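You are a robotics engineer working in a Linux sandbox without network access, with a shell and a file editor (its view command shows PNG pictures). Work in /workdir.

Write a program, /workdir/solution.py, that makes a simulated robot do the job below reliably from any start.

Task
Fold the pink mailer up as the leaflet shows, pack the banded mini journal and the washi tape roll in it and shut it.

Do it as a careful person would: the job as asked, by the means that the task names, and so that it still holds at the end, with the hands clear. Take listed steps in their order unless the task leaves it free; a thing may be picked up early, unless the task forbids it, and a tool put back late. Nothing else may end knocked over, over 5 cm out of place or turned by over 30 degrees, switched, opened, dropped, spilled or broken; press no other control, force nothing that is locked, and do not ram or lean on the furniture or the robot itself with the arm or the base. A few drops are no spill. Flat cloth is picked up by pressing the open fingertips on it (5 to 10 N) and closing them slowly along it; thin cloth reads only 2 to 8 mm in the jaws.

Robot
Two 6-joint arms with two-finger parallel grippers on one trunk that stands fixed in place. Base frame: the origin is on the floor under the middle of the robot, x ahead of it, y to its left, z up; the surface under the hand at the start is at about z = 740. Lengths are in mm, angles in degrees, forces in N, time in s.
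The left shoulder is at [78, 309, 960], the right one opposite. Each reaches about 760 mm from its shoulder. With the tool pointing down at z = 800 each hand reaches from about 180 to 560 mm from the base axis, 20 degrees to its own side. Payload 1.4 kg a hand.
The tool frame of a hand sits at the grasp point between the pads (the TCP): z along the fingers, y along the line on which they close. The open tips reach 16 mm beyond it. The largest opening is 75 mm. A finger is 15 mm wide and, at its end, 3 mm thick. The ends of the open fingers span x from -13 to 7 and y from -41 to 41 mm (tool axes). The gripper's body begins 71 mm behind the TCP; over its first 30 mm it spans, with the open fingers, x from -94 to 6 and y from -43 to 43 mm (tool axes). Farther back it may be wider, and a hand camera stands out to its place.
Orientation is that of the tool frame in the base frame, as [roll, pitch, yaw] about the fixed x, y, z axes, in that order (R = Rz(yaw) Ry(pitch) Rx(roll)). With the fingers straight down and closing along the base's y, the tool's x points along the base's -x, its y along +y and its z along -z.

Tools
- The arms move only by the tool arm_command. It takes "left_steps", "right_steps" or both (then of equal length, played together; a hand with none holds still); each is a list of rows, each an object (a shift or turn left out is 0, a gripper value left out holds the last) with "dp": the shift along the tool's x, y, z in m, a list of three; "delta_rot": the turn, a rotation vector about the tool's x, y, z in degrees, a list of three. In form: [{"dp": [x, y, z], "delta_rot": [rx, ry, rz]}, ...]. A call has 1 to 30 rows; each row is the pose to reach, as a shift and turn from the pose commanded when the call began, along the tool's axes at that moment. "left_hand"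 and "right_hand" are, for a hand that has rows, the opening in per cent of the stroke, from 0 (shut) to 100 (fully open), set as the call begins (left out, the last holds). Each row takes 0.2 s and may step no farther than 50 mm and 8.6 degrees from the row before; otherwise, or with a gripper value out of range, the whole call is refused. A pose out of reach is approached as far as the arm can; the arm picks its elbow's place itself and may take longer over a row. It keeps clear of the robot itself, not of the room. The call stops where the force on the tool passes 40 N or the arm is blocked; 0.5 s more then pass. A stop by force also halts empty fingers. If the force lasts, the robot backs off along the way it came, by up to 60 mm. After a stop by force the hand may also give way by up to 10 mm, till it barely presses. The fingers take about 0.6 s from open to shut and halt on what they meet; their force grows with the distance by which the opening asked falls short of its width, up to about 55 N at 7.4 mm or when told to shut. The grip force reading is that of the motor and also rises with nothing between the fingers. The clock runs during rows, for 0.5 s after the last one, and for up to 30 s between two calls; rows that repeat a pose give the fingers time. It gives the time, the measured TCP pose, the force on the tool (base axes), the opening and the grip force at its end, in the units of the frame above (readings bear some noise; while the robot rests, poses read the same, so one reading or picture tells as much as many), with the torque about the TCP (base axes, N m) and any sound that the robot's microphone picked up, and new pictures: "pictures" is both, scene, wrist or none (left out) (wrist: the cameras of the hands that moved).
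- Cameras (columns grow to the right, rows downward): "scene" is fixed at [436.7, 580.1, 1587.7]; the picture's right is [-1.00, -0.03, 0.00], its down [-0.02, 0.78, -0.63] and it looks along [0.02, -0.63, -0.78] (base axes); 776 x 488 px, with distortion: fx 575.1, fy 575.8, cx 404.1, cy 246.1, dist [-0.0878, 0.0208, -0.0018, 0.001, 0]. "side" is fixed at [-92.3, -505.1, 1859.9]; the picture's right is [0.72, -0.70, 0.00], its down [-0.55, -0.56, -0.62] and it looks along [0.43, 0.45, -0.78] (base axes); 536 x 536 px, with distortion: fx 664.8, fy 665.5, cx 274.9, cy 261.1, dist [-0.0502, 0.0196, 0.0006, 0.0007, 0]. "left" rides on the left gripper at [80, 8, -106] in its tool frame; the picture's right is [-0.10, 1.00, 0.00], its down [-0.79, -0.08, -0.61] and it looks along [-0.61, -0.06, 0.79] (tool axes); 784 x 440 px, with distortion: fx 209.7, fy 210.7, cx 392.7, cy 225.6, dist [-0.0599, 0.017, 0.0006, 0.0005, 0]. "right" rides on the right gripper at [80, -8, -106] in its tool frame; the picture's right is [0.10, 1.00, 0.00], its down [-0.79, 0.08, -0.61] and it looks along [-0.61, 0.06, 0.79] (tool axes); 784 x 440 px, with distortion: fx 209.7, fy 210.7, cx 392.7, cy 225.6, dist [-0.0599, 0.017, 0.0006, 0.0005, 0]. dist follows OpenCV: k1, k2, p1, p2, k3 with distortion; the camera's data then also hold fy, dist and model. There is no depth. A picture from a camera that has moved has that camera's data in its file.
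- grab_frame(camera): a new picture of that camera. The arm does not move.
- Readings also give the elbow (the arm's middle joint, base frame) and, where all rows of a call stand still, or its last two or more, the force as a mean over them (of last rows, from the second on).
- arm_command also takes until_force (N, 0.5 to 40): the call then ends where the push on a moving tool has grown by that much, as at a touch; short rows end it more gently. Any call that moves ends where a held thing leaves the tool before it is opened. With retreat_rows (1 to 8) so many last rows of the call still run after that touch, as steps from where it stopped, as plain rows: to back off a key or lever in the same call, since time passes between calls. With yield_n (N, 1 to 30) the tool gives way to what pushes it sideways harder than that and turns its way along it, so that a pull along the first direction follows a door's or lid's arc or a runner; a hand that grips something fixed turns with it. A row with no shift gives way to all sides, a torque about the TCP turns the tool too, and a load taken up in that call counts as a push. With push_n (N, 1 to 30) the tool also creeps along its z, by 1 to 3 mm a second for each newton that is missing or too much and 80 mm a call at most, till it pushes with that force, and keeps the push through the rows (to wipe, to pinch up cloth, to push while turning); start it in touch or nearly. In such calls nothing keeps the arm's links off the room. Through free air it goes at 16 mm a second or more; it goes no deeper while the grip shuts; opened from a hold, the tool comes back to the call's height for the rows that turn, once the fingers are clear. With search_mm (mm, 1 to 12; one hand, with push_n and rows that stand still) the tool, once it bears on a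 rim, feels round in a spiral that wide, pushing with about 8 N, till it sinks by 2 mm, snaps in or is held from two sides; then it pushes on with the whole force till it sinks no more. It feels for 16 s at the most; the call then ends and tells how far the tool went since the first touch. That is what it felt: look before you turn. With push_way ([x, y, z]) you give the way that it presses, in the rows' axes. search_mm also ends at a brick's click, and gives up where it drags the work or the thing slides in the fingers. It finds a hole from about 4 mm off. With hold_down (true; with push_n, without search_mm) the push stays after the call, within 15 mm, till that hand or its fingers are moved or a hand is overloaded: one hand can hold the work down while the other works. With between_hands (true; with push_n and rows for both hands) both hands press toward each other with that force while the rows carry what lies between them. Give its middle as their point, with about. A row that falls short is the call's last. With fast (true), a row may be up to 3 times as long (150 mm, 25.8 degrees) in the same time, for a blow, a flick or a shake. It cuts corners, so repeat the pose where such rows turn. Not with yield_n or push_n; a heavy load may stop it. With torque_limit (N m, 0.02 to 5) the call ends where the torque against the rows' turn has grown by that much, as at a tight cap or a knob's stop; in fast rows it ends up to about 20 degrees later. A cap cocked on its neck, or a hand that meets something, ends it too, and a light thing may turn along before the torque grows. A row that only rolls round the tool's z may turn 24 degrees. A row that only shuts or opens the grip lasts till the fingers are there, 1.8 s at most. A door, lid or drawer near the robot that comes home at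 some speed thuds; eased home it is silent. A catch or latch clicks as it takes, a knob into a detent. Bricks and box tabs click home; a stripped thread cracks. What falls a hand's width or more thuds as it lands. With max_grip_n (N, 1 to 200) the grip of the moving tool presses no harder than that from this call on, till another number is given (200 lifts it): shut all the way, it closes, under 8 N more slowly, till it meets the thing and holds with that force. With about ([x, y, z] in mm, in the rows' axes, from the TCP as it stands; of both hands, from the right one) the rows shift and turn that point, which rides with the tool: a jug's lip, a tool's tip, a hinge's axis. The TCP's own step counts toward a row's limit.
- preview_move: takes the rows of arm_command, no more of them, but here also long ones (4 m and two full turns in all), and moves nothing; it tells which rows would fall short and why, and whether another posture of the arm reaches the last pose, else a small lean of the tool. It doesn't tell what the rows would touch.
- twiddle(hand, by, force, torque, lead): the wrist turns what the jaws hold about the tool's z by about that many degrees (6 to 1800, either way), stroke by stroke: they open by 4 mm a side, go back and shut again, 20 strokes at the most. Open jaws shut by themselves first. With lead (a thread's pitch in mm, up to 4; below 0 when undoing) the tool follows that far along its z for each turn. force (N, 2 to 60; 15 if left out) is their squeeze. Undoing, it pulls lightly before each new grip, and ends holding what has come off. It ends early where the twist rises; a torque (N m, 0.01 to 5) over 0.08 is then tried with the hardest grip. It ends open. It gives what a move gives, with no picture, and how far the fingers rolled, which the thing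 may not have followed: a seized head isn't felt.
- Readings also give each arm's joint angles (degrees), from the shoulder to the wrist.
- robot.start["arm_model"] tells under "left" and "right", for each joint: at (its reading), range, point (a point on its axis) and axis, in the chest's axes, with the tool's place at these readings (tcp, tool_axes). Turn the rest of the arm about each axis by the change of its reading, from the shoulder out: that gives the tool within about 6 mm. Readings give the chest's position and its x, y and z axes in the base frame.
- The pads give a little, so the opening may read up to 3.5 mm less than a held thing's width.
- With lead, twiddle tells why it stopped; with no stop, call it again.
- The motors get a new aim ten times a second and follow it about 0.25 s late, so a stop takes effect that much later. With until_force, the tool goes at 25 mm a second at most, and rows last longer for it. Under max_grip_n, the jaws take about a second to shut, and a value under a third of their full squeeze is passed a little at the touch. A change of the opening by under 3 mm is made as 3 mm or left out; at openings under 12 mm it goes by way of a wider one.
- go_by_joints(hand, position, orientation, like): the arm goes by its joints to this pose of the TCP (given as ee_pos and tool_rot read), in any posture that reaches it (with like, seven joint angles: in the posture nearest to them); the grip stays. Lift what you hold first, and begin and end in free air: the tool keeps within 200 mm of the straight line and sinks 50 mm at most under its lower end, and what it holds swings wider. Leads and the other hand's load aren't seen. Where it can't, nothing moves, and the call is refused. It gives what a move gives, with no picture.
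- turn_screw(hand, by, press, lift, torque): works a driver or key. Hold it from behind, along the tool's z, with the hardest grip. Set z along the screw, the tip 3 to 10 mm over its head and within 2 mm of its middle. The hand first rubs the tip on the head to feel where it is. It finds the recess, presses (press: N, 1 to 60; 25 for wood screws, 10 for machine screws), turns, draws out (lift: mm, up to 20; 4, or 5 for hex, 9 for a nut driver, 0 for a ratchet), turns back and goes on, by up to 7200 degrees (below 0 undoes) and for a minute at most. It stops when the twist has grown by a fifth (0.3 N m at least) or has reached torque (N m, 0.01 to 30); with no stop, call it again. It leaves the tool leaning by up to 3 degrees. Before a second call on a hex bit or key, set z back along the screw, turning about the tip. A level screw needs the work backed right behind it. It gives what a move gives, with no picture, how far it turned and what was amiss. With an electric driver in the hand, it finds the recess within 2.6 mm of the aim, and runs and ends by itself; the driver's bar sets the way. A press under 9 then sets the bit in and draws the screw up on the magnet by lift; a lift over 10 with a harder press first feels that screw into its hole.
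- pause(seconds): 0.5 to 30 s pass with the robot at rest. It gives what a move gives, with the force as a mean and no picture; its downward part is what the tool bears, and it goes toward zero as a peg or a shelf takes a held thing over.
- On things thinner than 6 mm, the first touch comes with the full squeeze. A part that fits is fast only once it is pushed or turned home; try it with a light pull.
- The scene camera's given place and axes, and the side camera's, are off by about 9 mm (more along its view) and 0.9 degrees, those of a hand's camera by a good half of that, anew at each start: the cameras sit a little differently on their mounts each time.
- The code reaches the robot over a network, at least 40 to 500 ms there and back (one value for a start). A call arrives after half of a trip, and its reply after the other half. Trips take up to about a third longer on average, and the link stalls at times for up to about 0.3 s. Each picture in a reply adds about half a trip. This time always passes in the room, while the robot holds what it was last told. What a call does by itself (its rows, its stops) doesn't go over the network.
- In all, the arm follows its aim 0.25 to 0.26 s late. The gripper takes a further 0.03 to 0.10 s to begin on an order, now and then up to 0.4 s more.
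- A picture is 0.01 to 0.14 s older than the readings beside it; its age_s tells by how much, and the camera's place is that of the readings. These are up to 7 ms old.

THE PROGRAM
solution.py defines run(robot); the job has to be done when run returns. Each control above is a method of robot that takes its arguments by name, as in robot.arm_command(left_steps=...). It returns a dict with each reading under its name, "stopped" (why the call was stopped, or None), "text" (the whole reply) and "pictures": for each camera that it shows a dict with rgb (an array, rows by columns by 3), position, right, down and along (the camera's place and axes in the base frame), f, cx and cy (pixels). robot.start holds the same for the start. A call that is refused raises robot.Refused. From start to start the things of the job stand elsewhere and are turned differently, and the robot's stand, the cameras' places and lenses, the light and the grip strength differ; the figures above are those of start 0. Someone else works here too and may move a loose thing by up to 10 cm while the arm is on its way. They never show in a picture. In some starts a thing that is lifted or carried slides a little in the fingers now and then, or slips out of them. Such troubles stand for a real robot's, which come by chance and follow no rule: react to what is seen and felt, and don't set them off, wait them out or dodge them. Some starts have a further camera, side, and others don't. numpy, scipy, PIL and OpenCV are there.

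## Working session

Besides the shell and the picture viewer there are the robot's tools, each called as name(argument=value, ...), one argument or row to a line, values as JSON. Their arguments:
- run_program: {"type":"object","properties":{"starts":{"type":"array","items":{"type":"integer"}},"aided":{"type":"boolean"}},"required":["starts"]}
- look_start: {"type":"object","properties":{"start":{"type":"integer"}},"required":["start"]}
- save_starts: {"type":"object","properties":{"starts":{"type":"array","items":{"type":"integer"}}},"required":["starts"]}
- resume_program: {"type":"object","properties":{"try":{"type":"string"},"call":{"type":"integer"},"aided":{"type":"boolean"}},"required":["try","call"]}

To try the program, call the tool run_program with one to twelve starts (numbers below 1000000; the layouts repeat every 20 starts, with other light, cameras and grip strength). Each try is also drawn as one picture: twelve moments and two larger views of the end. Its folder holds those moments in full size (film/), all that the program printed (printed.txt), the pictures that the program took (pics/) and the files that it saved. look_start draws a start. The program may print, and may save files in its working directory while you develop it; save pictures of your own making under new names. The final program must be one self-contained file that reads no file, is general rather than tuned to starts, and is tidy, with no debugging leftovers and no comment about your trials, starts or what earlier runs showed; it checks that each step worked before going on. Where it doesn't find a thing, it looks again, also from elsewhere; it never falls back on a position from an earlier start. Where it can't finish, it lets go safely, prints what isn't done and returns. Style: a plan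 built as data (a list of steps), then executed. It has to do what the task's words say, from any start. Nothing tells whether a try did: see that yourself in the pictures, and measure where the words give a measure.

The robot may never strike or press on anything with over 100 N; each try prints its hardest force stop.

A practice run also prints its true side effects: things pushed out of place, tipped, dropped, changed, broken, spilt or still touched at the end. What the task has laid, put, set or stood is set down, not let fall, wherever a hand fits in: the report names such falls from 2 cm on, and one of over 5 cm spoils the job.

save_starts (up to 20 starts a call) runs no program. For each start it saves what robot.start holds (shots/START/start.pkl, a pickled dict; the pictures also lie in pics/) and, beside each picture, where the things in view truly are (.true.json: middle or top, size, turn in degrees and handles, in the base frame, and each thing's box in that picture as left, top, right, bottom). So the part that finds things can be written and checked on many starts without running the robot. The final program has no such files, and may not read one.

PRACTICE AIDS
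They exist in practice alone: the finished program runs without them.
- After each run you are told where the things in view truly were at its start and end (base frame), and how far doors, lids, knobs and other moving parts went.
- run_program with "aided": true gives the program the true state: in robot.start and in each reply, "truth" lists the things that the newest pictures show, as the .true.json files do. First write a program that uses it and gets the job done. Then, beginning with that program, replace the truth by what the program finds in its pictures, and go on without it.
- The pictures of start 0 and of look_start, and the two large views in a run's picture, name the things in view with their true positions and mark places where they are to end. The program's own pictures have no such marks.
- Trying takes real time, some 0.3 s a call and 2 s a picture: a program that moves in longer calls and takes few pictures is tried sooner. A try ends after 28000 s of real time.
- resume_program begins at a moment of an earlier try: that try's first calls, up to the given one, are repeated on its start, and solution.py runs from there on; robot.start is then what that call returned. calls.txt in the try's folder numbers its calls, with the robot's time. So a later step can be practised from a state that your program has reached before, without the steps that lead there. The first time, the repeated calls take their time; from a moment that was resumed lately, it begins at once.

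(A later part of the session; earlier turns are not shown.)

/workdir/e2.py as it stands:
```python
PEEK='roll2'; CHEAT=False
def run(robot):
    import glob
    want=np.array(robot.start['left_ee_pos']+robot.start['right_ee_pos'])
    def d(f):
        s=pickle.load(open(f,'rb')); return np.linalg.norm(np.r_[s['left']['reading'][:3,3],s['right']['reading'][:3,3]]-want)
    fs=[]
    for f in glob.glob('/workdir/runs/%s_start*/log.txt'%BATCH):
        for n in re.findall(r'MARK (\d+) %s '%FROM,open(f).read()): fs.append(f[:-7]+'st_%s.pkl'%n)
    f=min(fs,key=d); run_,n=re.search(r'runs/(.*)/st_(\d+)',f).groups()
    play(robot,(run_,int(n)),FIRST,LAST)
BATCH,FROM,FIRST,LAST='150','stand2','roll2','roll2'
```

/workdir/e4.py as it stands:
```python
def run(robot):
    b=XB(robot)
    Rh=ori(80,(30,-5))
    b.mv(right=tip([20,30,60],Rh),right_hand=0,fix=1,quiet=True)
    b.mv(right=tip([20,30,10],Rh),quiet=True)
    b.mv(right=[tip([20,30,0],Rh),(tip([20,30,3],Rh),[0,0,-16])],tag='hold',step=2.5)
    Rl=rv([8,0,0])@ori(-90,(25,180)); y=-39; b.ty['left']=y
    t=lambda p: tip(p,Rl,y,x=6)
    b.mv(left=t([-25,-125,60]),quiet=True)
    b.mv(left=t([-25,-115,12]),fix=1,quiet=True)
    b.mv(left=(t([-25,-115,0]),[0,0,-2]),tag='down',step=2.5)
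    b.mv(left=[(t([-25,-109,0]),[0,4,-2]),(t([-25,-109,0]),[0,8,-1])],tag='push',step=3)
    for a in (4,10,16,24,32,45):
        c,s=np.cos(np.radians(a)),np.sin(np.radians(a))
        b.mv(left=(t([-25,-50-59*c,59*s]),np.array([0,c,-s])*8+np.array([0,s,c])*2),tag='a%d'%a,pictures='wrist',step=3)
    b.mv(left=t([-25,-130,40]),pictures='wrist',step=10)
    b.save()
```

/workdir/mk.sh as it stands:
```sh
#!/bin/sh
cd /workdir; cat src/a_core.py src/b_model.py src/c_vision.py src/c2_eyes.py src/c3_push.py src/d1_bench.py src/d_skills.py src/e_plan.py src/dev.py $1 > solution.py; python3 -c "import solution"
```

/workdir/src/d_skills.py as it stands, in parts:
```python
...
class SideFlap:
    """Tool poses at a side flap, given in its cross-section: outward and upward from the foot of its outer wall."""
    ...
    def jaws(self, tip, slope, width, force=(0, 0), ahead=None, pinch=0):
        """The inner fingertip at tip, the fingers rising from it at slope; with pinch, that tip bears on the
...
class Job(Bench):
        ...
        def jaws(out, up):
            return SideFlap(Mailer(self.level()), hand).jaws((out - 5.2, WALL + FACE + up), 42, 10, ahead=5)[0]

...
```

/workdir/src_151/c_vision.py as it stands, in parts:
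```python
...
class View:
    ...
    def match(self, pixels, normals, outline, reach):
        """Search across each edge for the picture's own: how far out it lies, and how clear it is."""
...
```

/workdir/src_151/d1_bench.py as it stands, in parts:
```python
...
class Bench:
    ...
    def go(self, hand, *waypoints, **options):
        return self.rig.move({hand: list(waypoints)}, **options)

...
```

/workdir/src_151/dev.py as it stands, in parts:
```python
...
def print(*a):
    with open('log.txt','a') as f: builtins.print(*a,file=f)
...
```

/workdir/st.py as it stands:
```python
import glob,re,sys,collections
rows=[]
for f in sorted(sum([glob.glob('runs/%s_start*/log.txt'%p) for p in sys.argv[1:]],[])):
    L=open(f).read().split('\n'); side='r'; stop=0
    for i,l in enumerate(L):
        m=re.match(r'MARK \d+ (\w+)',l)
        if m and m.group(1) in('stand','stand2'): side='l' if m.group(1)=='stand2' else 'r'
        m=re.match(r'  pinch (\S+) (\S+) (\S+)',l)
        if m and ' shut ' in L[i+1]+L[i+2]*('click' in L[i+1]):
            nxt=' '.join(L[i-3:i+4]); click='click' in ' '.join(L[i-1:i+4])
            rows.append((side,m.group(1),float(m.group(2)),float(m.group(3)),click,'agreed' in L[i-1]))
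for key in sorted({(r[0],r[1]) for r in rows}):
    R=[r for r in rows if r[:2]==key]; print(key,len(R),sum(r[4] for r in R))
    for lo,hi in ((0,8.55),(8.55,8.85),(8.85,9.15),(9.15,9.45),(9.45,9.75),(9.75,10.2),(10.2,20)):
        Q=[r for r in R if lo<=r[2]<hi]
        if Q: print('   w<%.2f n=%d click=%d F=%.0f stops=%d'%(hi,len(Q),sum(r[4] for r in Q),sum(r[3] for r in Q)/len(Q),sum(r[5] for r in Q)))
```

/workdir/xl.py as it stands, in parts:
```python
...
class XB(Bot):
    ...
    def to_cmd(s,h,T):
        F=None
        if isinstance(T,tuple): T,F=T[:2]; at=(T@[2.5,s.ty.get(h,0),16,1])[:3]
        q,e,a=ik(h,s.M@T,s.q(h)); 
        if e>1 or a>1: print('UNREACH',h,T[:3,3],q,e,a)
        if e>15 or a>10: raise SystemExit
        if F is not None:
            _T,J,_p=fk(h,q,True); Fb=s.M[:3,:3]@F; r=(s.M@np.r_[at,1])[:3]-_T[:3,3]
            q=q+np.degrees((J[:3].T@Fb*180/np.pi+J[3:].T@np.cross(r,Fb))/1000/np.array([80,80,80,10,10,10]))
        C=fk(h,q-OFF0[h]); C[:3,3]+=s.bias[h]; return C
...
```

```bash
cd /workdir && sed -n '420,800p' src/d_skills.py
```

```text
    def roll_wall(self, hand):
        """Roll a side's inner wall over the ears and squeeze it till its tab clicks into the slot."""
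        self.clicks_before.setdefault(hand, self.rig.clicks)
        for attempt in range(3):
            if hand + ' inner' in locked(self.box):
                self.reach(hand, SideFlap(self.box, hand).jaws((-16.5, 75), 90, 26, ahead=28)[0], 26)
                self.rig.settle(hand)
                self.go(hand, SideFlap(self.box, hand).jaws((-16.5, 16), 90, 26), speed=50)
            else:
                self.roll_over(hand)
            self.seat_tab(hand)
            self.box = self.box.folded({**rolled(hand), 'front': 88})
            self.look(hand)
            self.check_wall(hand, hand + ' inner' in locked(self.box), 'sprang back')
            self.press_wall(hand)
            if hand in self.fast_sides():
                return
        raise Trouble('the %s wall did not click home' % hand)

    def roll_over(self, hand):
        """With a finger on either side of the half raised flap, bring the outer wall upright and the inner one down inside it."""
        def ready():
            slant = sum(self.box.angles[hand + part] for part in (' outer', ' top', ' inner'))
            (pose, _), width = SideFlap(self.box, hand).astride(55, 70, 14, 42, 20, aside=45 + 1.6 * np.clip(105 - slant, 0, 20))
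            return pose, width

        self.approach(hand, lambda: back_off(ready()[0], 35), ready()[1])
        require(self.box.angles[hand + ' outer'] > 33, 'the %s side wall has sunk' % hand)
        flap, arm = SideFlap(self.box, hand), self.rig[hand]
        self.go(hand, ready()[0], speed=60)
        self.rig.settle(hand)
        for rows in ([(55, 70, 14, 42, 20, 1, 20), (57, 70, 14, 42, 20, 1), (70, 70, 14, 42, 20, 1)],
                     [(80, 70, 14, 42, 20, 1), (86, 70, 16, 41, 20, 1)]):
            self.go(hand, *[flap.astride(*row)[0] for row in rows], speed=50)
            require(self.rig.learn_lag(hand, 0.5) < 16, 'the %s fingers are caught on the flap' % hand)
        self.peek('up', hand)  #dev
        for row in ((82, 20, 42, 26), (90, 32, 42, 32), (92, 48, 42, 37), (92, 64, 42, 40)):
            pose, width = flap.astride(89, *row, 1)
            self.go(hand, pose, speed=30, width=width, max_grip_n=200, dwell=2)
            self.rig.learn_lag(hand, 0.4)
        self.peek('over', hand)  #dev
        arm.relax()
        self.go(hand, flap.jaws((-31, 11), 90, 33), width=33, speed=25, dwell=1)
        self.rig.learn_lag(hand, 0.6)
        self.box = self.box.folded({**rolled(hand), hand + ' top': 76, hand + ' inner': 103})
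        self.go(hand, flap.jaws((-14.5, 16), 91, 22, pinch=2), width=22, speed=15, dwell=2)
        self.peek('w22', hand)  #dev
        arm.relax()

    def check_wall(self, hand, rolled_in, complaint):
        """A side wall that is not rolled in is expected to spring half open."""
        if not rolled_in and hand not in self.fast_sides():
            self.box = self.box.folded({hand + ' outer': 55, hand + ' top': 55, hand + ' inner': 55})
            raise Trouble('the %s wall %s' % (hand, complaint))

    def press_wall(self, hand):
        """Push a rolled wall all the way down from above; if its top pries the fingertips apart, again with them shut."""
        def finger(height):
            return SideFlap(self.box, hand).jaws((-4.5 - width / 2, height), 90, width, ahead=15)[0]

        for width in (3, 0):
            self.go(hand, finger(72), width=width, speed=40, dwell=3)
            self.rig.settle(hand, 1)
            self.go(hand, finger(58), self.bearing_down(hand, finger(59), 16.5), speed=14, dwell=3)
            self.peek('pressed', hand, all=['front', 'back', hand + ' outer', hand + ' top', hand + ' inner'])  #dev
            pried = self.rig[hand].width > width + 1.5
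            self.go(hand, finger(61), width=18 if pried else width, speed=50, dwell=3 * pried)
            self.go(hand, finger(90), speed=50)
            if not pried:
                break

    def seat_tab(self, hand):
        """Pinch the foot of a rolled wall over its slot and stroke it down; with no click, once more in a lighter pinch."""
        flap, arm = SideFlap(self.box, hand), self.rig[hand]

        def pinch(height, force, pinch=0):
            return flap.jaws((-8, height), 91, 9, (0, -force), pinch=pinch)

        for widths in ((5, 11, 8), (12.5, 9)):
            for width in widths:
                self.go(hand, pinch(17, 2, 2), width=width, speed=15, dwell=3)
                print('  pinch', width, arm.width, self.rig.reply[hand + '_finger_force'])  #dev
            self.check_wall(hand, 7.5 < arm.width < widths[-1] + 5, 'did not close on its ears')
            self.peek('shut', hand, cam='scene ' + hand, all=[hand + ' outer', hand + ' top', hand + ' inner', 'front', 'back', hand + ' front ear', hand + ' back ear'])  #dev
            self.go(hand, pinch(16, 6, 7), pinch(12, 13.5, 7), speed=15, dwell=3)
            self.peek('slid', hand, cam='scene ' + hand, all=[hand + ' outer', hand + ' top', hand + ' inner', 'front', 'back', hand + ' front ear', hand + ' back ear'])  #dev
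            self.go(hand, pinch(12, 2, 2), speed=30)
            if hand in self.fast_sides():
                break
        middle = apply(inv(flap.frame) @ arm.pose, TIP - [0, 0, 26])[1]
        self.box = Mailer(shift(*flap.frame[:3, 1] * (middle + 3.2)) @ self.box.frame, self.box.angles)
        flap = SideFlap(self.box, hand)
        self.go(hand, flap.jaws((-16.5, 14), 90, 26), width=26, speed=60, dwell=1)
        self.peek('open', hand)  #dev
        self.go(hand, flap.jaws((-16.5, 68), 90, 26, ahead=28), speed=50)

    def take_flap(self, hand):
        """Take a side flap by its inner wall."""
        if hand in self.grips:
            return
        if self.box.corners_of(hand + ' inner')[:, 2].max() > TABLE + 30:
            self.bite(hand, *flap_grip(hand), 30)
        else:
            self.scoop(hand)

    def crease_flap(self, hand):
        self.take_flap(hand)
        self.break_top(hand)

    def twist_wall(self, wall):
        """With an ear in the right hand, bend its wall far over; the left hand turns the rest of the mailer against it."""
        ear, (before, lean, skew, stance, after) = 'right %s ear' % wall, TWISTS[wall]
        way = [self.stand(self.box, *place) for place in before]
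        way[-1] = way[-1].toward(self.stand(self.box, *after[0]), max(0, self.box.angles[wall] / 86))
        if wall == 'back':
            self.bring(self.box.placed(*place_of(self.box.frame), 20))
        self.bring(*way)
        self.look()
        slip = np.linalg.norm(gap(self.grips['left'][1], flap_grip('left')[1])[3:])
        print('  slip %.1f' % slip)  #dev
        require(slip < 9, 'the mailer slid in the fingers')
        self.bite('right', *ear_grip('right', wall, lean), 55, skew)
        self.bring(self.box.folded({wall: 160, ear: -8}).placed(*stance))
        self.peek('twisted', 'right')  #dev
        self.rig.wait(22)
        self.bring(*[self.stand(self.box.folded({wall: 86, ear: 0}), *place) for place in after])
        self.let_go('right')

    def prepare_wall(self, hand):
        creased = self.box.angles[hand + ' top'] > 32
        self.take_flap(hand)
        if not creased:
            self.break_top(hand)
        self.lift_wall(hand)

    def roll_right_wall(self):
        self.right_front()
        self.roll_wall('right')

    def take_front(self, hand):
        self.bite(hand, *FRONT_GRIP, 34)

    def fetch(self, *place):
        """Unless the mailer is at this place, slide it there by its front wall, or by its lid if that is in the hand."""
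        off = gap(self.box.frame, self.stand(self.box, *place).frame)
        if np.linalg.norm(off[:2]) < 25 and abs(off[5]) < 7 or self.box.angles['lid'] > 30:
            return
        if 'left' not in self.grips or self.grips['left'][0] != 'lid':
            self.change_hold((Job.take_front, 'left'))
        self.park('right')
        self.bring(self.stand(self.box, *place), press=-1)
        self.look()
        self.rig.learn_lag('left')
        self.bring(self.stand(self.box, *place), press=-1)
        self.rig['left'].relax(0.3)
        self.bring(self.box, press=4)

    def lean_lid(self, hand):
        """Push the lid back a little, so that its wing is out of a side flap's way."""
        def finger(angle, off, force=0):
            P = self.box.folded({'lid': angle}).panel('lid')
            turn = rot(z=place_of(self.box.frame)[2]) @ leaning(hand, 31, 40, -52)
            return pushing(tip_at(apply(P, (68 * SIDE[hand], 85, off)), turn), P[:3, 2] * -force)

        rest = self.box.angles['lid']
        self.reach(hand, finger(rest, 25)[0], 0)
        self.go(hand, finger(rest, 8), finger(-12, 3, 1), speed=50)
        self.rig.learn_lag(hand, 0.6)
        self.go(hand, finger(-18, 3, 1), speed=30, dwell=5)
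        self.peek('leant', hand, all=['back', 'lid'])  #dev
        self.go(hand, finger(rest, 25), speed=50)
        self.box = self.box.folded({'lid': -5})
        self.look(hand)
        require(self.box.angles['back'] + self.box.angles['lid'] < 94, 'the lid still leans over the floor')

    def seek_item(self, name, views, middle, span):
        """How clearly the views show an item near middle, and the frame under it."""
        found, off_mailer = [], self.obstacles([])
        for face, base in product(ITEMS[name].faces, (4, 0)):
            score, frame = PATTERNS[face].seek(views, 16 + base, middle, span, self.box)
            if (self.room(frame[:3, 3], ['board']) < 0) == (base > 0) and off_mailer(frame[:3, 3]) > 18:
                found.append((score, shift(z=base) @ frame))
        return max(found, key=lambda row: row[0], default=(0, frame))

    def grasp(self, name, frame):
        """The pose in which the right hand takes an item most easily."""
        item, things = ITEMS[name], self.obstacles(['leaflet'])

        def pose(turn, lean, skew):
            return frame @ rot(z=turn) @ tip_at((0, -item.offset, 4), leaning('right', skew, lean))

        def ease(way):
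            poses = [shift(z=z) @ pose(*way) for z in (0, 45)]
            q = inverse('right', np.array(poses))[0]
            room = self.rig.clearance('right', q, things)[:, [0, 2, 3]].min()
            return min(8, leeway('right', poses)) + min(10, room) / 3 - abs(way[1] - 29) / 10 - abs(way[2]) / 4 - abs(q[0, 5]) / 100

        return pose(*max(product(item.turns, (36, 29, 22, 15), item.skews), key=ease))

    def pick(self, name):
        item = ITEMS[name]
        middle = self.fixtures['board'][:2, 3]
        frame = self.spot(name, lambda views: self.seek_item(name, views, middle, 200), middle, 90)
        for _ in range(4):
            self.reach('right', shift(z=45) @ self.grasp(name, frame), STROKE)
            self.go('right', self.rig['right'].aim)
            score, seen = self.seek_item(name, self.eyes.views(), frame[:2, 3], 30)
            print('  hover', round(score, 2), place_of(seen))  #dev
            require(score > 0, 'the %s is no longer there' % name)
            T, frame = self.grasp(name, seen), seen
            if np.linalg.norm(gap(shift(z=45) @ T, self.rig['right'].aim)) < 25:
                break
        self.go('right', shift(z=45) @ T, shift(z=20) @ T, speed=70)
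        self.rig.settle('right', 1)
        self.go('right', T, speed=25)
        self.go('right', T, width=0, max_grip_n=item.squeeze, dwell=7)
        print('  gripped', name, self.rig['right'].width)  #dev
        self.taken = T
        self.check_item(name)
        self.go('right', shift(z=35) @ T, speed=70)
        self.check_item(name)

    def pack(self, name):
        """Set an item down on the floor; it is carried low, and the hand leans to the front, away from the lid."""
        hand, item, arm = 'right', ITEMS[name], self.rig['right']

        def over(height, x=item.place):
            return self.level() @ tip_at((x, -19 - height / 20, CARD + 4 + height), leaning(hand, 0, 29))

        def carry(*poses, speed):
            self.check_item(name)
            require(self.go(hand, *poses, speed=speed), 'the arm was stopped with the %s in its hand' % name)
            self.check_item(name)

        if name in self.picked and self.packed(name):
            return
        self.picked.add(name)
        self.pick(name)
        self.approach(hand, lambda: over(40, 162))
        carry(over(40, 155), over(74, 140), over(74), over(45), speed=100)
        self.rig.settle(hand)
        carry(over(12), speed=50)
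        self.rig.settle(hand, 1)
        carry(over(-1), over(-1), speed=14)
        self.peek('down', hand)  #dev
        self.taken = None
        self.go(hand, over(0), width=item.width + 7, dwell=3)
        self.go(hand, over(75), shift(z=15) @ back_off(over(75), 30), speed=60)
        require(self.packed(name), 'the %s is not to be seen in the mailer' % name)

    def check_item(self, name):
        require(abs(self.rig['right'].width - ITEMS[name].width) < 3.5, 'the %s is not fast in the hand' % name)

    def packed(self, name):
        """Whether the item is seen to lie in the mailer."""
        grid = apply(self.level(), np.mgrid[-72:73:2, -44:45:2, 19:20][..., 0].transpose(1, 2, 0))
        area = 4 * np.sum(evidence(self.eyes.views(), ITEMS[name].colour, grid, self.box, inside=True) > 0)
        print('  packed?', name, area)  #dev
        return area > ITEMS[name].area

    def pin_contents(self, hand, *turn):
        self.pin(hand, (-12, -10, CARD + 16), leaning(hand, *turn), 15)

    def fold_wing(self, hand, goal=158):
        """Sweep a wing round, nearly onto the lid, with the shut fingers; the upright lid comes along a little."""
        s, name, arm, rest = SIDE[hand], hand + ' wing', self.rig[hand], self.box.angles['lid']

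        def finger(angle, radius=40, force=0):
            C = self.box.folded({'lid': np.interp(angle, (-25, 40, 70, 120), (rest, 12, 11, 3)) if force or angle < 0 else 3}).hinge(name)
            turn = rot(z=place_of(self.box.frame)[2]) @ leaning(hand, *[np.interp(angle, (0, 80, 155), row) for row in WING_SWEEPS[hand]])
            point = apply(C, polar(-s * 48, radius, angle) - polar(0, 5, angle + 90))
            return pushing(self.swung(hand, tip_at(point, turn) @ shift(x=4)), C[:3, :3] @ polar(0, force, angle + 90))

        self.approach(hand, lambda: self.swung(hand, back_off(finger(-25, 45)[0], 25)), 0)
        self.go(hand, finger(-25, 45), speed=60)
        self.rig.settle(hand, 2)
        for angle in (0, 20, 40, 55, 70, 88, 110, 135, goal - 10, goal):
            self.go(hand, finger(angle, force=2), speed=60)
            self.peek('wing %d' % angle, hand, 'scene side', all=['back', 'lid', name])  #dev
            require(self.rig.learn_lag(hand, 0.6) < 20, 'the %s is caught' % name)
        self.rig.wait(22)
        arm.relax()
        self.go(hand, *[finger(a) for a in (135, 115, 95, 75)], finger(65, 50), back_off(finger(65, 55)[0], 40), speed=70)
        self.box = self.box.folded({name: 90, 'lid': 3})

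    def bend_tuck(self, hand, goal=122):
        """Bend the tuck flap in the jaws as far as the wrist turns, and then on with one finger."""
        (name, grip), arm = TUCK_GRIP, self.rig[hand]

        def finger(angle, width, force):
            P = self.box.folded({'lid': 2, name: angle}).panel(name)
            turn = self.box.hinge(name) @ upright(np.interp(angle, (80, 130), (74, 66)), 40, 1)
            turn[:3, 3] = 0
            drag = (60 - force * (32 + 100 * cos(angle))) / (100 * sin(angle)) if force else 0
            return pushing(tip_at(apply(P, (35, 32, -1.5)), turn, -width / 2), P[:3, :3] @ (0, drag, force), TIP - [0, width / 2, 0])

        if self.box.angles['lid'] > 18:
            return self.crimp_tuck(hand)
        self.bite(hand, name, grip, 40, min(18, 70 - self.box.angles[name]), 32)
        for angle, force in ((25, 4), (50, 3.5), (78, 2.5)):
            self.box = self.box.folded({name: max(angle, self.box.angles[name])})
            T = self.box.panel(name) @ grip
            self.go(hand, pushing(T, self.box.panel('lid')[:3, 2] * -force, apply(inv(T), self.box.panel(name)[:3, 3])), speed=50)
            self.peek('tuck', hand)  #dev
        self.grips.pop(hand)
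        for angle, width, force in ((80, 3, 4), (84, 9, 6), (90, 16, 6), (98, 26, 5.5), (goal, 28, 5)):
            self.go(hand, finger(angle, width, force), width=width, speed=40)
            self.peek('tuck %d' % angle, hand, all=['lid', 'flap'])  #dev
        self.insist(hand, self.box.folded({name: goal}).panel(name)[:3, 2])
        self.peek('bent', hand, all=['lid', 'flap'])  #dev
        self.rig.wait(4)
        self.go(hand, finger(90, 28, 3), finger(60, 28, 0), back_off(finger(52, 28, 0)[0], 50), speed=50)
        self.box = self.box.folded({name: 70})

    def crimp_tuck(self, hand):
        """Bend the tuck flap of a half shut lid anew, between a fingertip on the lid and a pad against the flap's edge."""
        def jaws(lid, flap, up=0, width=None):
            rear = on_lid('lid', 78, lid)
            _, y, z = rear - on_lid('flap', 51.5, lid, flap)
            width = width or np.sqrt(y * y + z * z - 13 ** 2)
            turn = upright(90 + np.degrees(np.arctan2(z, y) + np.arcsin(13 / np.hypot(y, z))), 46, 1)
            return self.level() @ shift(z=up) @ tip_at(rear, turn, -width / 2), width

        self.approach(hand, lambda: jaws(self.box.angles['lid'], self.box.angles['flap'], 32, STROKE)[0], STROKE)
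        lid, flap = self.box.angles['lid'], self.box.angles['flap']
        self.go(hand, jaws(lid, flap, 8, STROKE)[0], speed=40)
        self.rig.settle(hand, 1)
        self.go(hand, jaws(max(lid, 50), flap, 0, STROKE)[0], speed=30, dwell=1)
        self.peek('lean', hand, all=['lid', 'flap'])  #dev
        for angles in ((52, max(flap, 58)), (50, 72), (46, 86), (40, 100), (34, 112), (28, 124), (24, 134)):
            pose, width = jaws(*angles)
            self.go(hand, pose, width=width, max_grip_n=20, speed=30, dwell=2)
            self.peek('crimp %s %.0f' % (angles, width), hand, all=['lid', 'flap'])  #dev
        self.rig.wait(10)
        self.go(hand, jaws(36, 85, 0, STROKE)[0], width=STROKE, max_grip_n=200, speed=40, dwell=1)
        self.go(hand, jaws(36, 85, 40, STROKE)[0], speed=50)
        self.box = self.box.folded({'lid': 40, 'flap': 76})
        self.look(hand)

    def shut_lid(self, hand):
        """With a fingertip on the tuck flap and one on the lid, lead the flap in behind the front wall and press the lid down."""
        if self.box.angles['lid'] > 18 and self.box.angles['flap'] < 66:
            self.crimp_tuck(hand)
        arm = self.rig[hand]

        def jaws(point, tilt, across, force, lean=46):
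            return pushing(self.level() @ tip_at(point, upright(90 + tilt, lean, 1), across), self.level()[:3, :3] @ force, TIP + [0, across, 0])

        def astride(lid, flap, off=0):
            """The fingers balance both creases. A lid that has been shut before is slack, and the mailer then gives way a little."""
            rest = self.box.angles
            slack, lid = rest['lid'] > 18, max(lid, rest['lid'] + 4 * (not off))
            on_flap = 0 if off else min(5, 1 + (flap - rest['flap']) / 10)
            behind = 0 if off else np.interp(flap, (96, 114), (0, 2.5 if slack else 5.5))
            tilt = max(-12, lid + flap / 2 - 90)
            width = (35 * sin(flap) + FACE * (1 - cos(flap))) / cos(lid - tilt) + np.clip((118 - flap) / 3, 1, 8)
            point = on_lid('flap', 35, lid, flap) + polar(0, off, lid + flap) + (0, 5 * (slack and flap > 110), 0)
            force = -polar(0, on_flap, lid + flap) - polar(0, behind, lid)
            return jaws(point, tilt, width / 2, force, np.interp(lid, (8, 33), (54, 46))), width

        def on_top(lid, tilt, width, force, off=0):
            return jaws(on_lid('lid', 67, lid) + (0, 0, off), tilt, -width / 2, down(force))

        def ready(off=8):
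            return astride(-90, self.box.angles['flap'], off)

        self.approach(hand, lambda: shift(z=20) @ ready()[0][0], ready()[1])
        self.go(hand, ready()[0], speed=40)
        self.rig.settle(hand, 1)
        for row in ((0, 72), (8, 84), (10, 96), (14, 106), (22, 114), (33, 119), (44, 120), (54, 120), (62, 120), (70, 119)):
            if row[1] > self.box.angles['flap']:
                pose, width = astride(*row)
                self.go(hand, pose, width=width, max_grip_n=200, speed=35)
                self.peek('tuck %s' % (row,), hand, all=['lid', 'flap'])  #dev
                self.rig.learn_lag(hand, 0.5)
        arm.relax(0.5)
        for row in ((71, 30, 44, 3.5), (75, 12, 56, 4.5), (84, 0, 62, 5)):
            self.go(hand, on_top(*row), width=row[2], speed=25)
            self.peek('down %d' % row[0], hand, all=['lid', 'flap'])  #dev
        arm.relax()
```

```bash
cd /workdir && cat src/d1_bench.py; python3 st.py '13[6-9]' '14[0-9]' 150
```

```text
# ---------------------------------------------------------------- looking and getting about

TRAIL = 100
FIXTURES = {'board': (shift(), np.array([[-50, -90, -50], [50, 90, 20]])),
            'leaflet': (rot(x=LEAFLET_SLOPE), np.array([[-210, -5, -120], [210, 300, 0]]))}


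def back_off(T, distance):
    return T @ shift(z=-distance)


def down(force):
    return np.array([0, 0, -force])


class Bench:
    """The robot, and what it knows of the table before it."""

    def __init__(self, robot):
        self.rig = Rig(robot)
        self.eyes = Eyes(self.rig)
        self.box = self.seen = Mailer(np.eye(4))
        self.fixtures, self.grips, self.clicks_before = {}, {}, {}
        self.pins, self.picked = set(), set()
        self.hold = self.taken = None
        self.chance = np.random.default_rng(0)

    def level(self):
        return on_table(*place_of(self.box.frame))

    def room(self, points, names=FIXTURES):
        """How far points are from the order board with its items, and from the leaflet."""
        room = np.full(np.shape(points)[:-1], 500.0)
        for name in set(names) & set(self.fixtures):
            room = np.minimum(room, off_block(apply(inv(self.fixtures[name] @ FIXTURES[name][0]), points), FIXTURES[name][1]))
        return room

    def obstacles(self, names=FIXTURES):
        """A function that tells how far points are from the mailer and from these fixtures."""
        card = cKDTree(self.box.dots())
        return lambda points: np.minimum(card.query(points)[0], self.room(points, names))

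    def reach(self, hand, pose, width=None):
        self.rig.travel(hand, pose, self.obstacles(), width)

    def approach(self, hand, pose, width=None):
        """Reach a pose that depends on the mailer and look from there, till the mailer is where it was thought to be."""
        for _ in range(3):
            aimed = pose()
            self.reach(hand, aimed, width)
            self.look(hand)
            if np.linalg.norm(gap(aimed, pose())) < 20:
                return
            if not self.clear(hand):
                self.draw_back(hand)
                self.look(hand)
        raise Trouble('the mailer does not stay in place')

    def clear(self, hand):
        return self.rig.clearance(hand, [inverse(hand, self.rig[hand].pose)[0]], self.obstacles()).min() > 10

    def draw_back(self, hand):
        T = self.rig[hand].pose
        way = [back_off(T, 45), shift(z=35) @ back_off(T, 45)]
        self.go(hand, *[pose if leeway(hand, [pose]) > 0 else shift(z=20) @ T for pose in way], speed=60)

    def swung(self, hand, T):
        """The pose turned about the vertical through the fingertips by as little as brings it well within reach."""
        tip, angles = shift(*apply(T, TIP)), np.arange(-14, 15)
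        poses = np.array([tip @ rot(z=angle) @ inv(tip) @ T for angle in angles])
        return poses[np.argmax(np.minimum(leeways(hand, poses), 8) - np.abs(angles) / 4)]

    def go(self, hand, *waypoints, **options):
        return self.rig.move({hand: list(waypoints)}, **options)

    def park(self, hand, distance=190):
        """Wait beside the mailer, with the camera on it."""
        y = np.clip(self.box.frame[1, 3] - SIDE[hand] * distance, -330, 470)
        self.reach(hand, tip_at((np.interp(y, (380, 470), (355, 300)), y, TABLE + 150), rot(x=10 * SIDE[hand]) @ DOWN))

    def fast_sides(self):
        """The sides whose tabs have been heard to click since their rolling began."""
        return [side for side, clicks in self.clicks_before.items() if self.rig.clicks > clicks]

    def look(self, hand=None):
        """See how the mailer stands and is folded; the camera of the hand that is to work on it counts most."""
        views = self.eyes.views(trusted=hand)
        aloft = (self.rig[hand].pose for hand, (name, _) in self.grips.items() if name not in ('lid', 'front'))
        fast = {name: angle for side in self.fast_sides() for name, angle in rolled(side).items()}
        box = follow(self.box.folded(fast), self.seen, views, next(aloft, None), [*fast, *[name for name, _ in self.grips.values()]])
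        require(support(box, views) > 0.58, 'the mailer does not look as it should')
        self.box = self.seen = box
        self.grips = {hand: (name, inv(self.box.panel(name)) @ self.rig[hand].pose) for hand, (name, _) in self.grips.items()}

    def spot(self, name, seek, middle, step):
        """The frame of a thing that seek(views) finds near middle; if need be the right hand looks from further places."""
        earlier = []
        for x, y in middle + step * np.array([(0, 0), (1, 0), (-1, 0), (0, -1), (0, 1)]):
            lean = np.interp(x, (300, 600), (0, 30))
            self.reach('right', tip_at((np.clip(x - 10 - 3.3 * lean, 270, 480), y, TABLE + 150), rot(y=-lean) @ DOWN), STROKE)
            self.go('right', self.rig['right'].aim)
            earlier += self.eyes.views(['right'])
            score, frame = seek(earlier + self.eyes.views(self.eyes.fixed))
            print('  spot', name, round(score, 2), place_of(frame))  #dev
            if score > 0.7:
                return frame
        raise Trouble('the %s is not to be seen' % name)

    def stand(self, box, x, y, *stance):
        """The mailer at a stance, or as much to the left of it as keeps it off the order board."""
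        for aside in range(0, 31, 5):
            placed = box.placed(x, y + aside, *stance)
            if self.room(placed.dots(), ['board']).min() > 8:
                break
        return placed

    def lookouts(self, hand, count=8):
        """Unlike poses from which a hand's camera sees most of the flat mailer, in a short round."""
        chance, rim, middle, poses = self.chance, self.box.corners(), 100 - 100 * SIDE[hand], []
        for _ in range(3000):
            point = chance.uniform((280, middle - 160, TABLE + 60), (440, middle + 160, TABLE + 150))
            T = tip_at(point, rot(z=-90) @ leaning(hand, *chance.uniform((0, 0, -130), (120, 55, 60))))
            x, y, z = apply(inv(T @ self.eyes.given[hand]), rim).T
            seen = (np.abs(x) < 1.8 * z) & (np.abs(y) < z) & ((np.abs(x) > 0.55 * z) | (y < 0))
            if seen.mean() > 0.6:
                balls = apply(T, hand_shape(STROKE)[:, :3])
                if balls[:, 2].min() > TABLE + 55 and self.room(balls, ['leaflet']).min() > 60 and leeway(hand, [T]) > 9:
                    poses.append(T)
        require(len(poses) >= count, 'the %s hand cannot get a view of the mailer' % hand)
        q, chosen = np.vstack([self.rig[hand].q, inverse(hand, np.array(poses))[0]]), [0]
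        apart = np.linalg.norm(q[:, None] - q, axis=2)
        for _ in range(count):
            chosen.append(apart[chosen].min(0).argmax())
        for k in range(count):
            chosen[k + 1:] = sorted(chosen[k + 1:], key=apart[chosen[k]].__getitem__)
        return [poses[k - 1] for k in chosen[1:]]

    def sight_round(self, hand):
        """Take a hand round the flat mailer, and calibrate anew after each good picture."""
        eyes = self.eyes
        for pose in self.lookouts(hand):
            with suppress(Trouble):
                self.reach(hand, pose, STROKE)
            self.go(hand, self.rig[hand].aim)
            names = [hand] + [name for name in eyes.fixed if not eyes.sighted(name)]
            if any([eyes.sight(name, eyes.view(name), self.box) for name in names]):
                self.box = eyes.calibrate(self.box)
                print('  sight', hand, len(eyes.sightings), np.abs(eyes.miss).max().round(1))  #dev
            else:  #dev
                print('  NO sight', hand)  #dev

    def find_leaflet(self, views):
        """The leaflet stands behind the mailer and faces the robot."""
        score, frame = PATTERNS['leaflet'].seek(views, 0, (660, 150), 200, self.box)
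        print('  leaflet', round(score, 2), place_of(frame))  #dev
        if score > 0.4:
            self.fixtures['leaflet'] = frame

    def survey(self):
        """Find the flat mailer and the leaflet, and calibrate the arms and cameras on the mailer."""
        eyes = self.eyes
        eyes.reset()
        views = eyes.views()
        self.box = fit(find(self.box, views), views, flat_doubt(15, 5), (24, 16, 8, 4))[0]
        require(sum(eyes.sight(name, view, self.box) for name, view in zip([*eyes.fixed, *HANDS], views)) >= 2, 'the flat mailer is not to be seen')
        self.find_leaflet(views)
        for hand in HANDS[::-1]:
            self.box = eyes.calibrate(self.box)
            self.park(OTHER[hand], 400)
            for _ in range(3):
                if eyes.sighted(hand) < 7:
                    self.sight_round(hand)
            require(eyes.sighted(hand) >= 5, 'the %s camera saw too little of the mailer' % hand)
        eyes.fixed = {name: pose for name, pose in eyes.fixed.items() if eyes.sighted(name)}
        require(eyes.fixed, 'no fixed camera shows the mailer')
        self.park('left', 400)
        self.fixtures['board'] = self.spot('order board', lambda views: PATTERNS['board'].seek(views, 4, (400, -150), 260, self.box), (410, -210), 110)
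        views = eyes.views()
        require(max(support(self.box, [view]) for view in views) > 0.6, 'the mailer was moved while it was being measured')
        self.seen, eyes.calibrated = self.box, True
        self.find_leaflet(views)
('l', '8') 64 28
   w<8.55 n=9 click=0 F=42 stops=0
   w<8.85 n=11 click=0 F=28 stops=0
   w<9.15 n=28 click=16 F=13 stops=0
   w<9.45 n=14 click=12 F=10 stops=0
   w<10.20 n=2 click=0 F=16 stops=0
('l', '9') 37 23
   w<8.55 n=4 click=0 F=52 stops=4
   w<8.85 n=4 click=1 F=47 stops=2
   w<9.15 n=2 click=1 F=8 stops=2
   w<9.45 n=13 click=13 F=6 stops=10
   w<9.75 n=10 click=8 F=7 stops=0
   w<10.20 n=2 click=0 F=13 stops=0
   w<20.00 n=2 click=0 F=9 stops=0
('r', '8') 75 31
   w<8.55 n=14 click=1 F=28 stops=0
   w<8.85 n=15 click=0 F=29 stops=0
   w<9.15 n=27 click=18 F=12 stops=0
   w<9.45 n=16 click=12 F=9 stops=0
   w<9.75 n=1 click=0 F=11 stops=0
   w<10.20 n=2 click=0 F=22 stops=0
('r', '9') 42 22
   w<8.55 n=6 click=0 F=26 stops=2
   w<8.85 n=4 click=0 F=40 stops=1
   w<9.15 n=5 click=4 F=7 stops=3
   w<9.45 n=14 click=12 F=6 stops=4
   w<9.75 n=6 click=3 F=3 stops=0
   w<10.20 n=4 click=1 F=2 stops=0
   w<20.00 n=3 click=2 F=5 stops=0
```

```bash
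cd /workdir && cat > st2.py <<'E'
import glob,re,sys
for f in sorted(sum([glob.glob('runs/%s_start*/log.txt'%p) for p in sys.argv[1:]],[])):
    out=[]
    for l in open(f):
        m=re.match(r'  pinch (\S+) (\S+) (\S+)',l)
        if m: out.append(('\n   ' if m.group(1)=='5' else '')+'%s:%s/%.0f'%(m.group(1),m.group(2),float(m.group(3))))
        elif out and 'click' in l: out.append('CLICK')
        elif out and 'left the tool' in l: out.append('LT')
        elif out and ' pressed ' in l: out.append('pr')
        elif out and 'sprang' in l: out.append('SPR')
        elif re.match(r'MARK \d+ roll2',l): break
    print(f[5:-8],' '.join(out))
E
python3 st2.py 150 '14[7-9]' | cut -c1-170 | head -130
```

```text
147_start78 
148_start78 
   5:8.6/35 11:11.2/2 8:9.4/9 CLICK pr LT 
   5:8.6/40 11:11.5/4 8:9.0/13 12.5:12.2/0 9:9.4/6 CLICK pr
148_start81 
   5:8.6/36 11:10.8/1 8:9.1/7 CLICK pr 
   5:8.7/33 11:10.8/1 8:9.1/11 CLICK pr
148_start83 
   5:8.6/30 11:11.2/2 8:9.3/9 CLICK pr 
   5:8.6/32 11:10.9/0 8:9.0/8 CLICK pr
148_start84 
   5:8.6/37 11:11.2/3 8:9.0/15 12.5:12.2/0 9:9.4/7 CLICK pr LT LT 
   5:8.6/42 11:9.0/12 8:8.6/39 12.5:12.6/1 LT 9:9.4/6 CLICK pr
148_start85 
   5:8.5/37 11:11.0/3 8:8.5/46 12.5:12.5/1 9:12.2/1 CLICK pr LT 
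   5:8.8/36 11:11.5/4 8:9.0/12 CLICK 12.5:12.2/0 9:9.5/5 pr
148_start86 
   5:8.5/33 11:11.1/2 8:8.5/43 CLICK pr 
   5:8.5/36 11:11.1/2 8:8.5/36 12.5:12.7/0 LT 9:9.4/5 CLICK pr
148_start87 
   5:8.7/34 11:11.0/2 8:8.7/37 12.5:12.5/0 LT 9:9.1/5 CLICK pr 
   5:8.7/32 11:11.4/4 8:9.1/12 12.5:12.2/1 9:9.5/5 CLICK pr
148_start88 
   5:8.7/33 11:11.5/3 8:8.9/20 12.5:13.0/0 9:9.3/6 CLICK pr LT 
   5:8.7/33 11:11.7/4 8:8.9/18 12.5:12.2/1 9:9.6/6 CLICK pr
148_start90 
   5:8.7/36 11:11.5/4 8:8.7/6 12.5:12.7/1 9:9.3/6 CLICK pr 
   5:8.7/36 11:11.2/2 8:9.0/8 CLICK pr
148_start91 
   5:8.6/34 11:11.5/4 8:9.1/11 CLICK pr LT 
   5:8.6/36 11:11.5/4 8:9.1/11 CLICK pr
148_start93 
   5:8.6/33 11:11.0/2 8:9.1/8 CLICK pr LT 
   5:8.6/33 11:11.5/4 8:9.0/20 12.5:12.2/0 9:9.4/7 CLICK pr
148_start94 
   5:8.7/40 11:11.2/3 8:8.9/16 12.5:12.2/0 9:8.6/60 CLICK pr LT 
   5:8.6/42 11:11.2/3 8:8.7/26 12.5:12.9/0 LT 9:8.6/60 CLICK pr
149_start81 
150_start20 
   5:8.6/35 11:11.3/3 8:9.0/14 12.5:12.2/0 9:9.4/6 CLICK pr LT 
   5:8.6/38 11:11.3/4 8:9.2/12 12.5:12.2/1 9:9.5/6 CLICK pr
150_start23 
   5:8.5/36 11:11.2/2 8:9.2/8 12.5:12.2/0 9:9.5/5 CLICK pr LT 
   5:8.5/44 11:11.6/3 8:8.8/21 12.5:12.9/0 LT 9:8.5/52 CLICK pr
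150_start72 
   5:8.6/36 11:11.2/3 8:8.8/22 12.5:13.0/1 LT 9:9.2/6 CLICK pr LT 
   5:8.8/31 11:10.8/1 8:8.8/29 12.5:12.8/1 9:8.8/26 CLICK pr
150_start80 
   5:8.6/33 11:11.3/2 8:8.6/39 12.5:12.7/1 9:8.4/56 pr 
   5:8.6/39 11:10.8/1 8:9.4/8 CLICK pr 
   5:8.4/38 11:11.5/5 8:9.1/12 CLICK pr
150_start81 
   5:8.6/38 11:11.0/2 8:8.6/40 12.5:12.7/0 9:12.0/0 CLICK pr 
   5:8.6/38 11:11.4/4 8:8.6/42 12.5:12.5/0 9:10.1/5 LT CLICK pr
150_start82 
   5:8.6/30 11:11.5/3 8:9.0/21 12.5:12.8/1 LT 9:9.3/5 CLICK pr 
   5:8.6/35 11:10.9/0 8:9.0/17 12.5:12.2/0 9:8.6/50 CLICK pr
150_start84 
   5:8.6/34 11:11.0/2 8:8.4/51 12.5:12.6/1 LT 9:9.0/10 CLICK pr LT 
   5:8.6/41 11:11.6/4 8:8.8/23 12.5:12.8/0 LT 9:8.4/58 SPR 
   5:8.4/39 11:11.0/3 8:8.4/51 12.5:13.0/4 LT LT LT 9:9.2/6 CLICK pr
150_start89 
   5:8.8/35 11:11.3/3 8:9.1/13 12.5:12.3/0 9:9.6/5 CLICK pr LT 
   5:8.7/30 11:11.6/4 8:9.1/11 12.5:12.3/0 9:9.5/5 CLICK pr
150_start95 
   5:8.6/36 11:11.4/4 8:9.0/12 CLICK pr LT 
   5:8.6/34 11:11.2/3 8:9.2/8 CLICK pr
150_start96 
   5:8.7/33 11:11.3/2 8:9.3/8 CLICK pr LT 
   5:8.7/39 11:11.3/3 8:9.0/13 CLICK pr
150_start97 
   5:8.6/38 11:11.2/3 8:8.9/20 12.5:12.9/0 9:9.2/8 CLICK pr 
   5:8.6/38 11:11.6/4 8:8.9/22 12.5:12.9/0 LT 9:9.2/5 CLICK pr
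150_start98 
   5:8.6/37 11:11.0/2 8:9.2/9 CLICK pr LT 
   5:8.6/39 11:10.8/0 8:9.0/13 CLICK pr
```

```bash
cd /workdir && cat > e3.py <<'E'
def seat_tab(self, hand):
    flap, arm = SideFlap(self.box, hand), self.rig[hand]
    def pinch(height, force, pinch=0):
        return flap.jaws((-8, height), 91, 9, (0, -force), pinch=pinch)
    def P(width,**o):
        self.go(hand, pinch(17, 2, 2), width=width, speed=15, dwell=o.pop('dwell',3), **o)
        return '%s:%.1f/%.0f'%(width,arm.width,self.rig.reply[hand + '_finger_force'])
    print(P(5))
    for k in range(6): print('A',P(12.2),P(8.7))
    for k in range(6): print('B',P(12.2),P(5,max_grip_n=8,dwell=5))
    for k in range(4): print('C',P(12.2),P(8,max_grip_n=9))
    for k in range(3): print('D',P(5,max_grip_n=200),P(5,max_grip_n=8))
    raise SystemExit
Job.seat_tab=seat_tab
E
cat e2.py > e4.py; echo >> e4.py; cat e3.py >> e4.py; sed -i 's/raise SystemExit/raise KeyError/' e4.py; ./mk.sh e4.py; ls runs | tail -5
```

```text
151_start210
151_start211
152_start203
153_start84
154_start23
```

resume_program(
  try="150_start23",
  call=446,
  aided=true,
)

```text
start 23: the program ran to its end; ended at 787 s after 80 calls; force stops 0; side effects: mailer is still touched; mailer left side is still touched; mailer left inner is still touched; mailer front is still touched; picture: runs/155_start23/film.png
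truly, at the start (base frame, mm): pink mailer middle [379.0, -17.0, 741.0], turned -102.0 degrees; banded mini journal middle [346.0, -327.0, 752.0], turned 100.0 degrees; pink mailer inside top [383.0, -18.0, 743.0], turned -102.0 degrees; washi tape roll middle [440.0, -317.0, 752.0], turned -84.0 degrees; pink mailer front wall middle [301.0, -1.0, 741.0], turned to 0.0 degrees (shut 90.0, open 0.0); pink mailer left front ear middle [324.0, 104.0, 741.0], turned to -0.0 degrees (shut 90.0, open 0.0); pink mailer right front ear middle [280.0, -106.0, 741.0], turned to -0.0 degrees (shut 90.0, open 0.0); pink mailer left outer wall middle [403.0, 98.0, 741.0], turned to -0.0 degrees (shut 90.0, open 0.0); pink mailer right outer wall middle [355.0, -132.0, 741.0], turned to -0.0 degrees (shut 90.0, open 0.0); pink mailer left wall top middle [410.0, 130.0, 741.0], turned to -0.0 degrees (shut 90.0, open 0.0); pink mailer back wall middle [458.0, -34.0, 741.0], turned to -0.0 degrees (shut 90.0, open 0.0); pink mailer right wall top middle [348.0, -164.0, 741.0], turned to -0.0 degrees (shut 90.0, open 0.0); pink mailer left inner wall middle [417.0, 160.0, 741.0], turned to -0.0 degrees (shut 90.0, open 0.0); pink mailer left back ear middle [479.0, 72.0, 741.0], turned to 0.0 degrees (shut 90.0, open 0.0); order board middle [386.0, -323.0, 742.0], turned 96.0 degrees; pink mailer right inner wall middle [342.0, -195.0, 741.0], turned to -0.0 degrees (shut 90.0, open 0.0)
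truly, at the end (base frame, mm): pink mailer middle [400.0, 96.0, 741.0], turned -89.0 degrees; banded mini journal middle [346.0, -327.0, 752.0], turned 100.0 degrees; washi tape roll middle [440.0, -317.0, 752.0], turned -84.0 degrees; pink mailer left front ear middle [369.0, 181.0, 770.0], turned to 89.8 degrees (shut 90.0, open 0.0); pink mailer left outer wall middle [399.0, 184.0, 771.0], turned to 90.4 degrees (shut 90.0, open 0.0); pink mailer left wall top middle [399.0, 180.0, 800.0], turned to 77.5 degrees (shut 90.0, open 0.0); pink mailer front wall middle [347.0, 95.0, 770.0], turned to 87.6 degrees (shut 90.0, open 0.0); pink mailer right inner wall middle [401.0, 15.0, 771.0], turned to 85.5 degrees (shut 90.0, open 0.0); pink mailer right front ear middle [371.0, 11.0, 770.0], turned to 89.4 degrees (shut 90.0, open 0.0); pink mailer right outer wall middle [401.0, 7.0, 771.0], turned to 89.5 degrees (shut 90.0, open 0.0); pink mailer right wall top middle [401.0, 11.0, 799.0], turned to 93.8 degrees (shut 90.0, open 0.0); pink mailer right back ear middle [431.0, 11.0, 770.0], turned to 89.4 degrees (shut 90.0, open 0.0); pink mailer back wall middle [452.0, 97.0, 771.0], turned to 88.7 degrees (shut 90.0, open 0.0); pink mailer left lid wing middle [453.0, 195.0, 850.0], turned to -0.2 degrees (shut 90.0, open 0.0); pink mailer lid middle [455.0, 97.0, 849.0], turned to -0.9 degrees (shut 90.0, open 0.0); pink mailer right lid wing middle [456.0, -1.0, 850.0], turned to -1.1 degrees (shut 90.0, open 0.0)
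truly, parts that move: pink mailer front wall turns from 90 (shut) to 0 (open) degrees: 0 at the start, 0 to 88.1 on the way, 87.6 at the end; pink mailer left front ear turns from 90 (shut) to 0 (open) degrees: -0 at the start, -0 to 90 on the way, 89.8 at the end; pink mailer right front ear turns from 90 (shut) to 0 (open) degrees: -0 at the start, -0 to 89.4 on the way, 89.4 at the end; pink mailer left outer wall turns from 90 (shut) to 0 (open) degrees: -0 at the start, -0 to 90.4 on the way, 90.4 at the end; pink mailer right outer wall turns from 90 (shut) to 0 (open) degrees: -0 at the start, -0 to 89.5 on the way, 89.5 at the end; pink mailer left wall top turns from 90 (shut) to 0 (open) degrees: -0 at the start, -0 to 99.2 on the way, 77.5 at the end; pink mailer back wall turns from 90 (shut) to 0 (open) degrees: -0 at the start, -0 to 89 on the way, 88.7 at the end; pink mailer right wall top turns from 90 (shut) to 0 (open) degrees: -0 at the start, -0 to 94.3 on the way, 93.8 at the end
CRASH roll2 522 KeyError()
```

```bash
cd /workdir && grep -v 'STOP\|agreed' runs/155_start23/log.txt | head -40; grep -c 'left the tool' runs/155_start23/log.txt
```

```text
  451 look 5 rbe off [ 0 -1 -2  0  0  0]  
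  455 up lid=-2(1) lfe=90(87) lo=90(49) lt=65(45) li=12(9) off [ 0 -1 -2  0  0  0] | err [ 1.2 -0.1  0.6] F [-1.5  1.9 -1.9] w 57.5
  460 over lid=-2(1) lo=89(49) lt=98(45) li=57(9) off [ 0 -1 -2  0  0  0] | err [-0.8  1.2  1.9] F [-1.9 -2.2  2.1] w 24.8
  467 w22 lid=-1(1) lt=79(76) li=85(103) off [ 0 -1 -2  0  0 -1] | err [3.8 4.1 0.5] F [ 1.3  1.1 -2.3] w 22.1
5:8.8/37
A 12.2:12.6/0 8.7:8.8/20
A 12.2:11.9/0 8.7:9.5/5
A 12.2:12.2/0 8.7:9.5/6
A 12.2:12.2/0 8.7:8.5/52
A 12.2:12.6/0 8.7:8.5/52
A 12.2:12.6/0 8.7:8.5/52
B 12.2:12.6/0 5:8.8/29
B 12.2:11.9/0 5:9.2/8
B 12.2:12.2/0 5:9.5/5
B 12.2:12.6/0 5:8.8/28
B 12.2:11.9/0 5:9.2/8
B 12.2:12.2/0 5:8.8/30
C 12.2:11.9/0 8:9.2/9
C 12.2:12.2/0 8:8.8/30
C 12.2:11.9/0 8:9.2/8
C 12.2:12.2/0 8:8.8/28
D 5:8.8/38 5:8.8/37
D 5:8.8/38 5:8.8/37
D 5:8.8/37 5:8.8/37
Traceback (most recent call last):
  File "solution.py", line 2421, in play
    SETUP(j); left=execute(j,plan); t=j.rig.robot.truth; pickle.dump(TRACE,open('trace.pkl','wb'))
                   ~~~~~~~^^^^^^^^
  File "solution.py", line 2301, in execute
    perform(job, waiting[0])
    ~~~~~~~^^^^^^^^^^^^^^^^^
  File "solution.py", line 2284, in perform
    step.action[0](job, *step.action[1:])
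    ~~~~~~~~~~~~~~^^^^^^^^^^^^^^^^^^^^^^^
  File "solution.py", line 1781, in roll_wall
    self.seat_tab(hand)
    ~~~~~~~~~~~~~^^^^^^
  File "solution.py", line 2451, in seat_tab
    raise KeyError
KeyError
5
```

```bash
cd /workdir && cat > e3.py <<'E'
def seat_tab(self, hand):
    flap, arm = SideFlap(self.box, hand), self.rig[hand]
    def pinch(height, force, pinch=0):
        return flap.jaws((-8, height), 91, 9, (0, -force), pinch=pinch)
    def P(width,**o):
        self.go(hand, pinch(17, 2, 2), width=width, speed=15, dwell=o.pop('dwell',3), **o)
        return '%s:%.1f/%.0f'%(width,arm.width,self.rig.reply[hand + '_finger_force'])
    print(P(5))
    for k in range(6): print('E',P(12.2),P(0,max_grip_n=7,dwell=7))
    for k in range(6): print('F',P(11),P(0,max_grip_n=7,dwell=7))
    for k in range(5): print('G',P(12.2),P(8.5,max_grip_n=7,dwell=7))
    for k in range(5): print('H',P(11),P(0,max_grip_n=5,dwell=7))
    raise KeyError
Job.seat_tab=seat_tab
E
cat e2.py > e4.py; echo >> e4.py; cat e3.py >> e4.py; ./mk.sh e4.py
```

```text
(no output)
```

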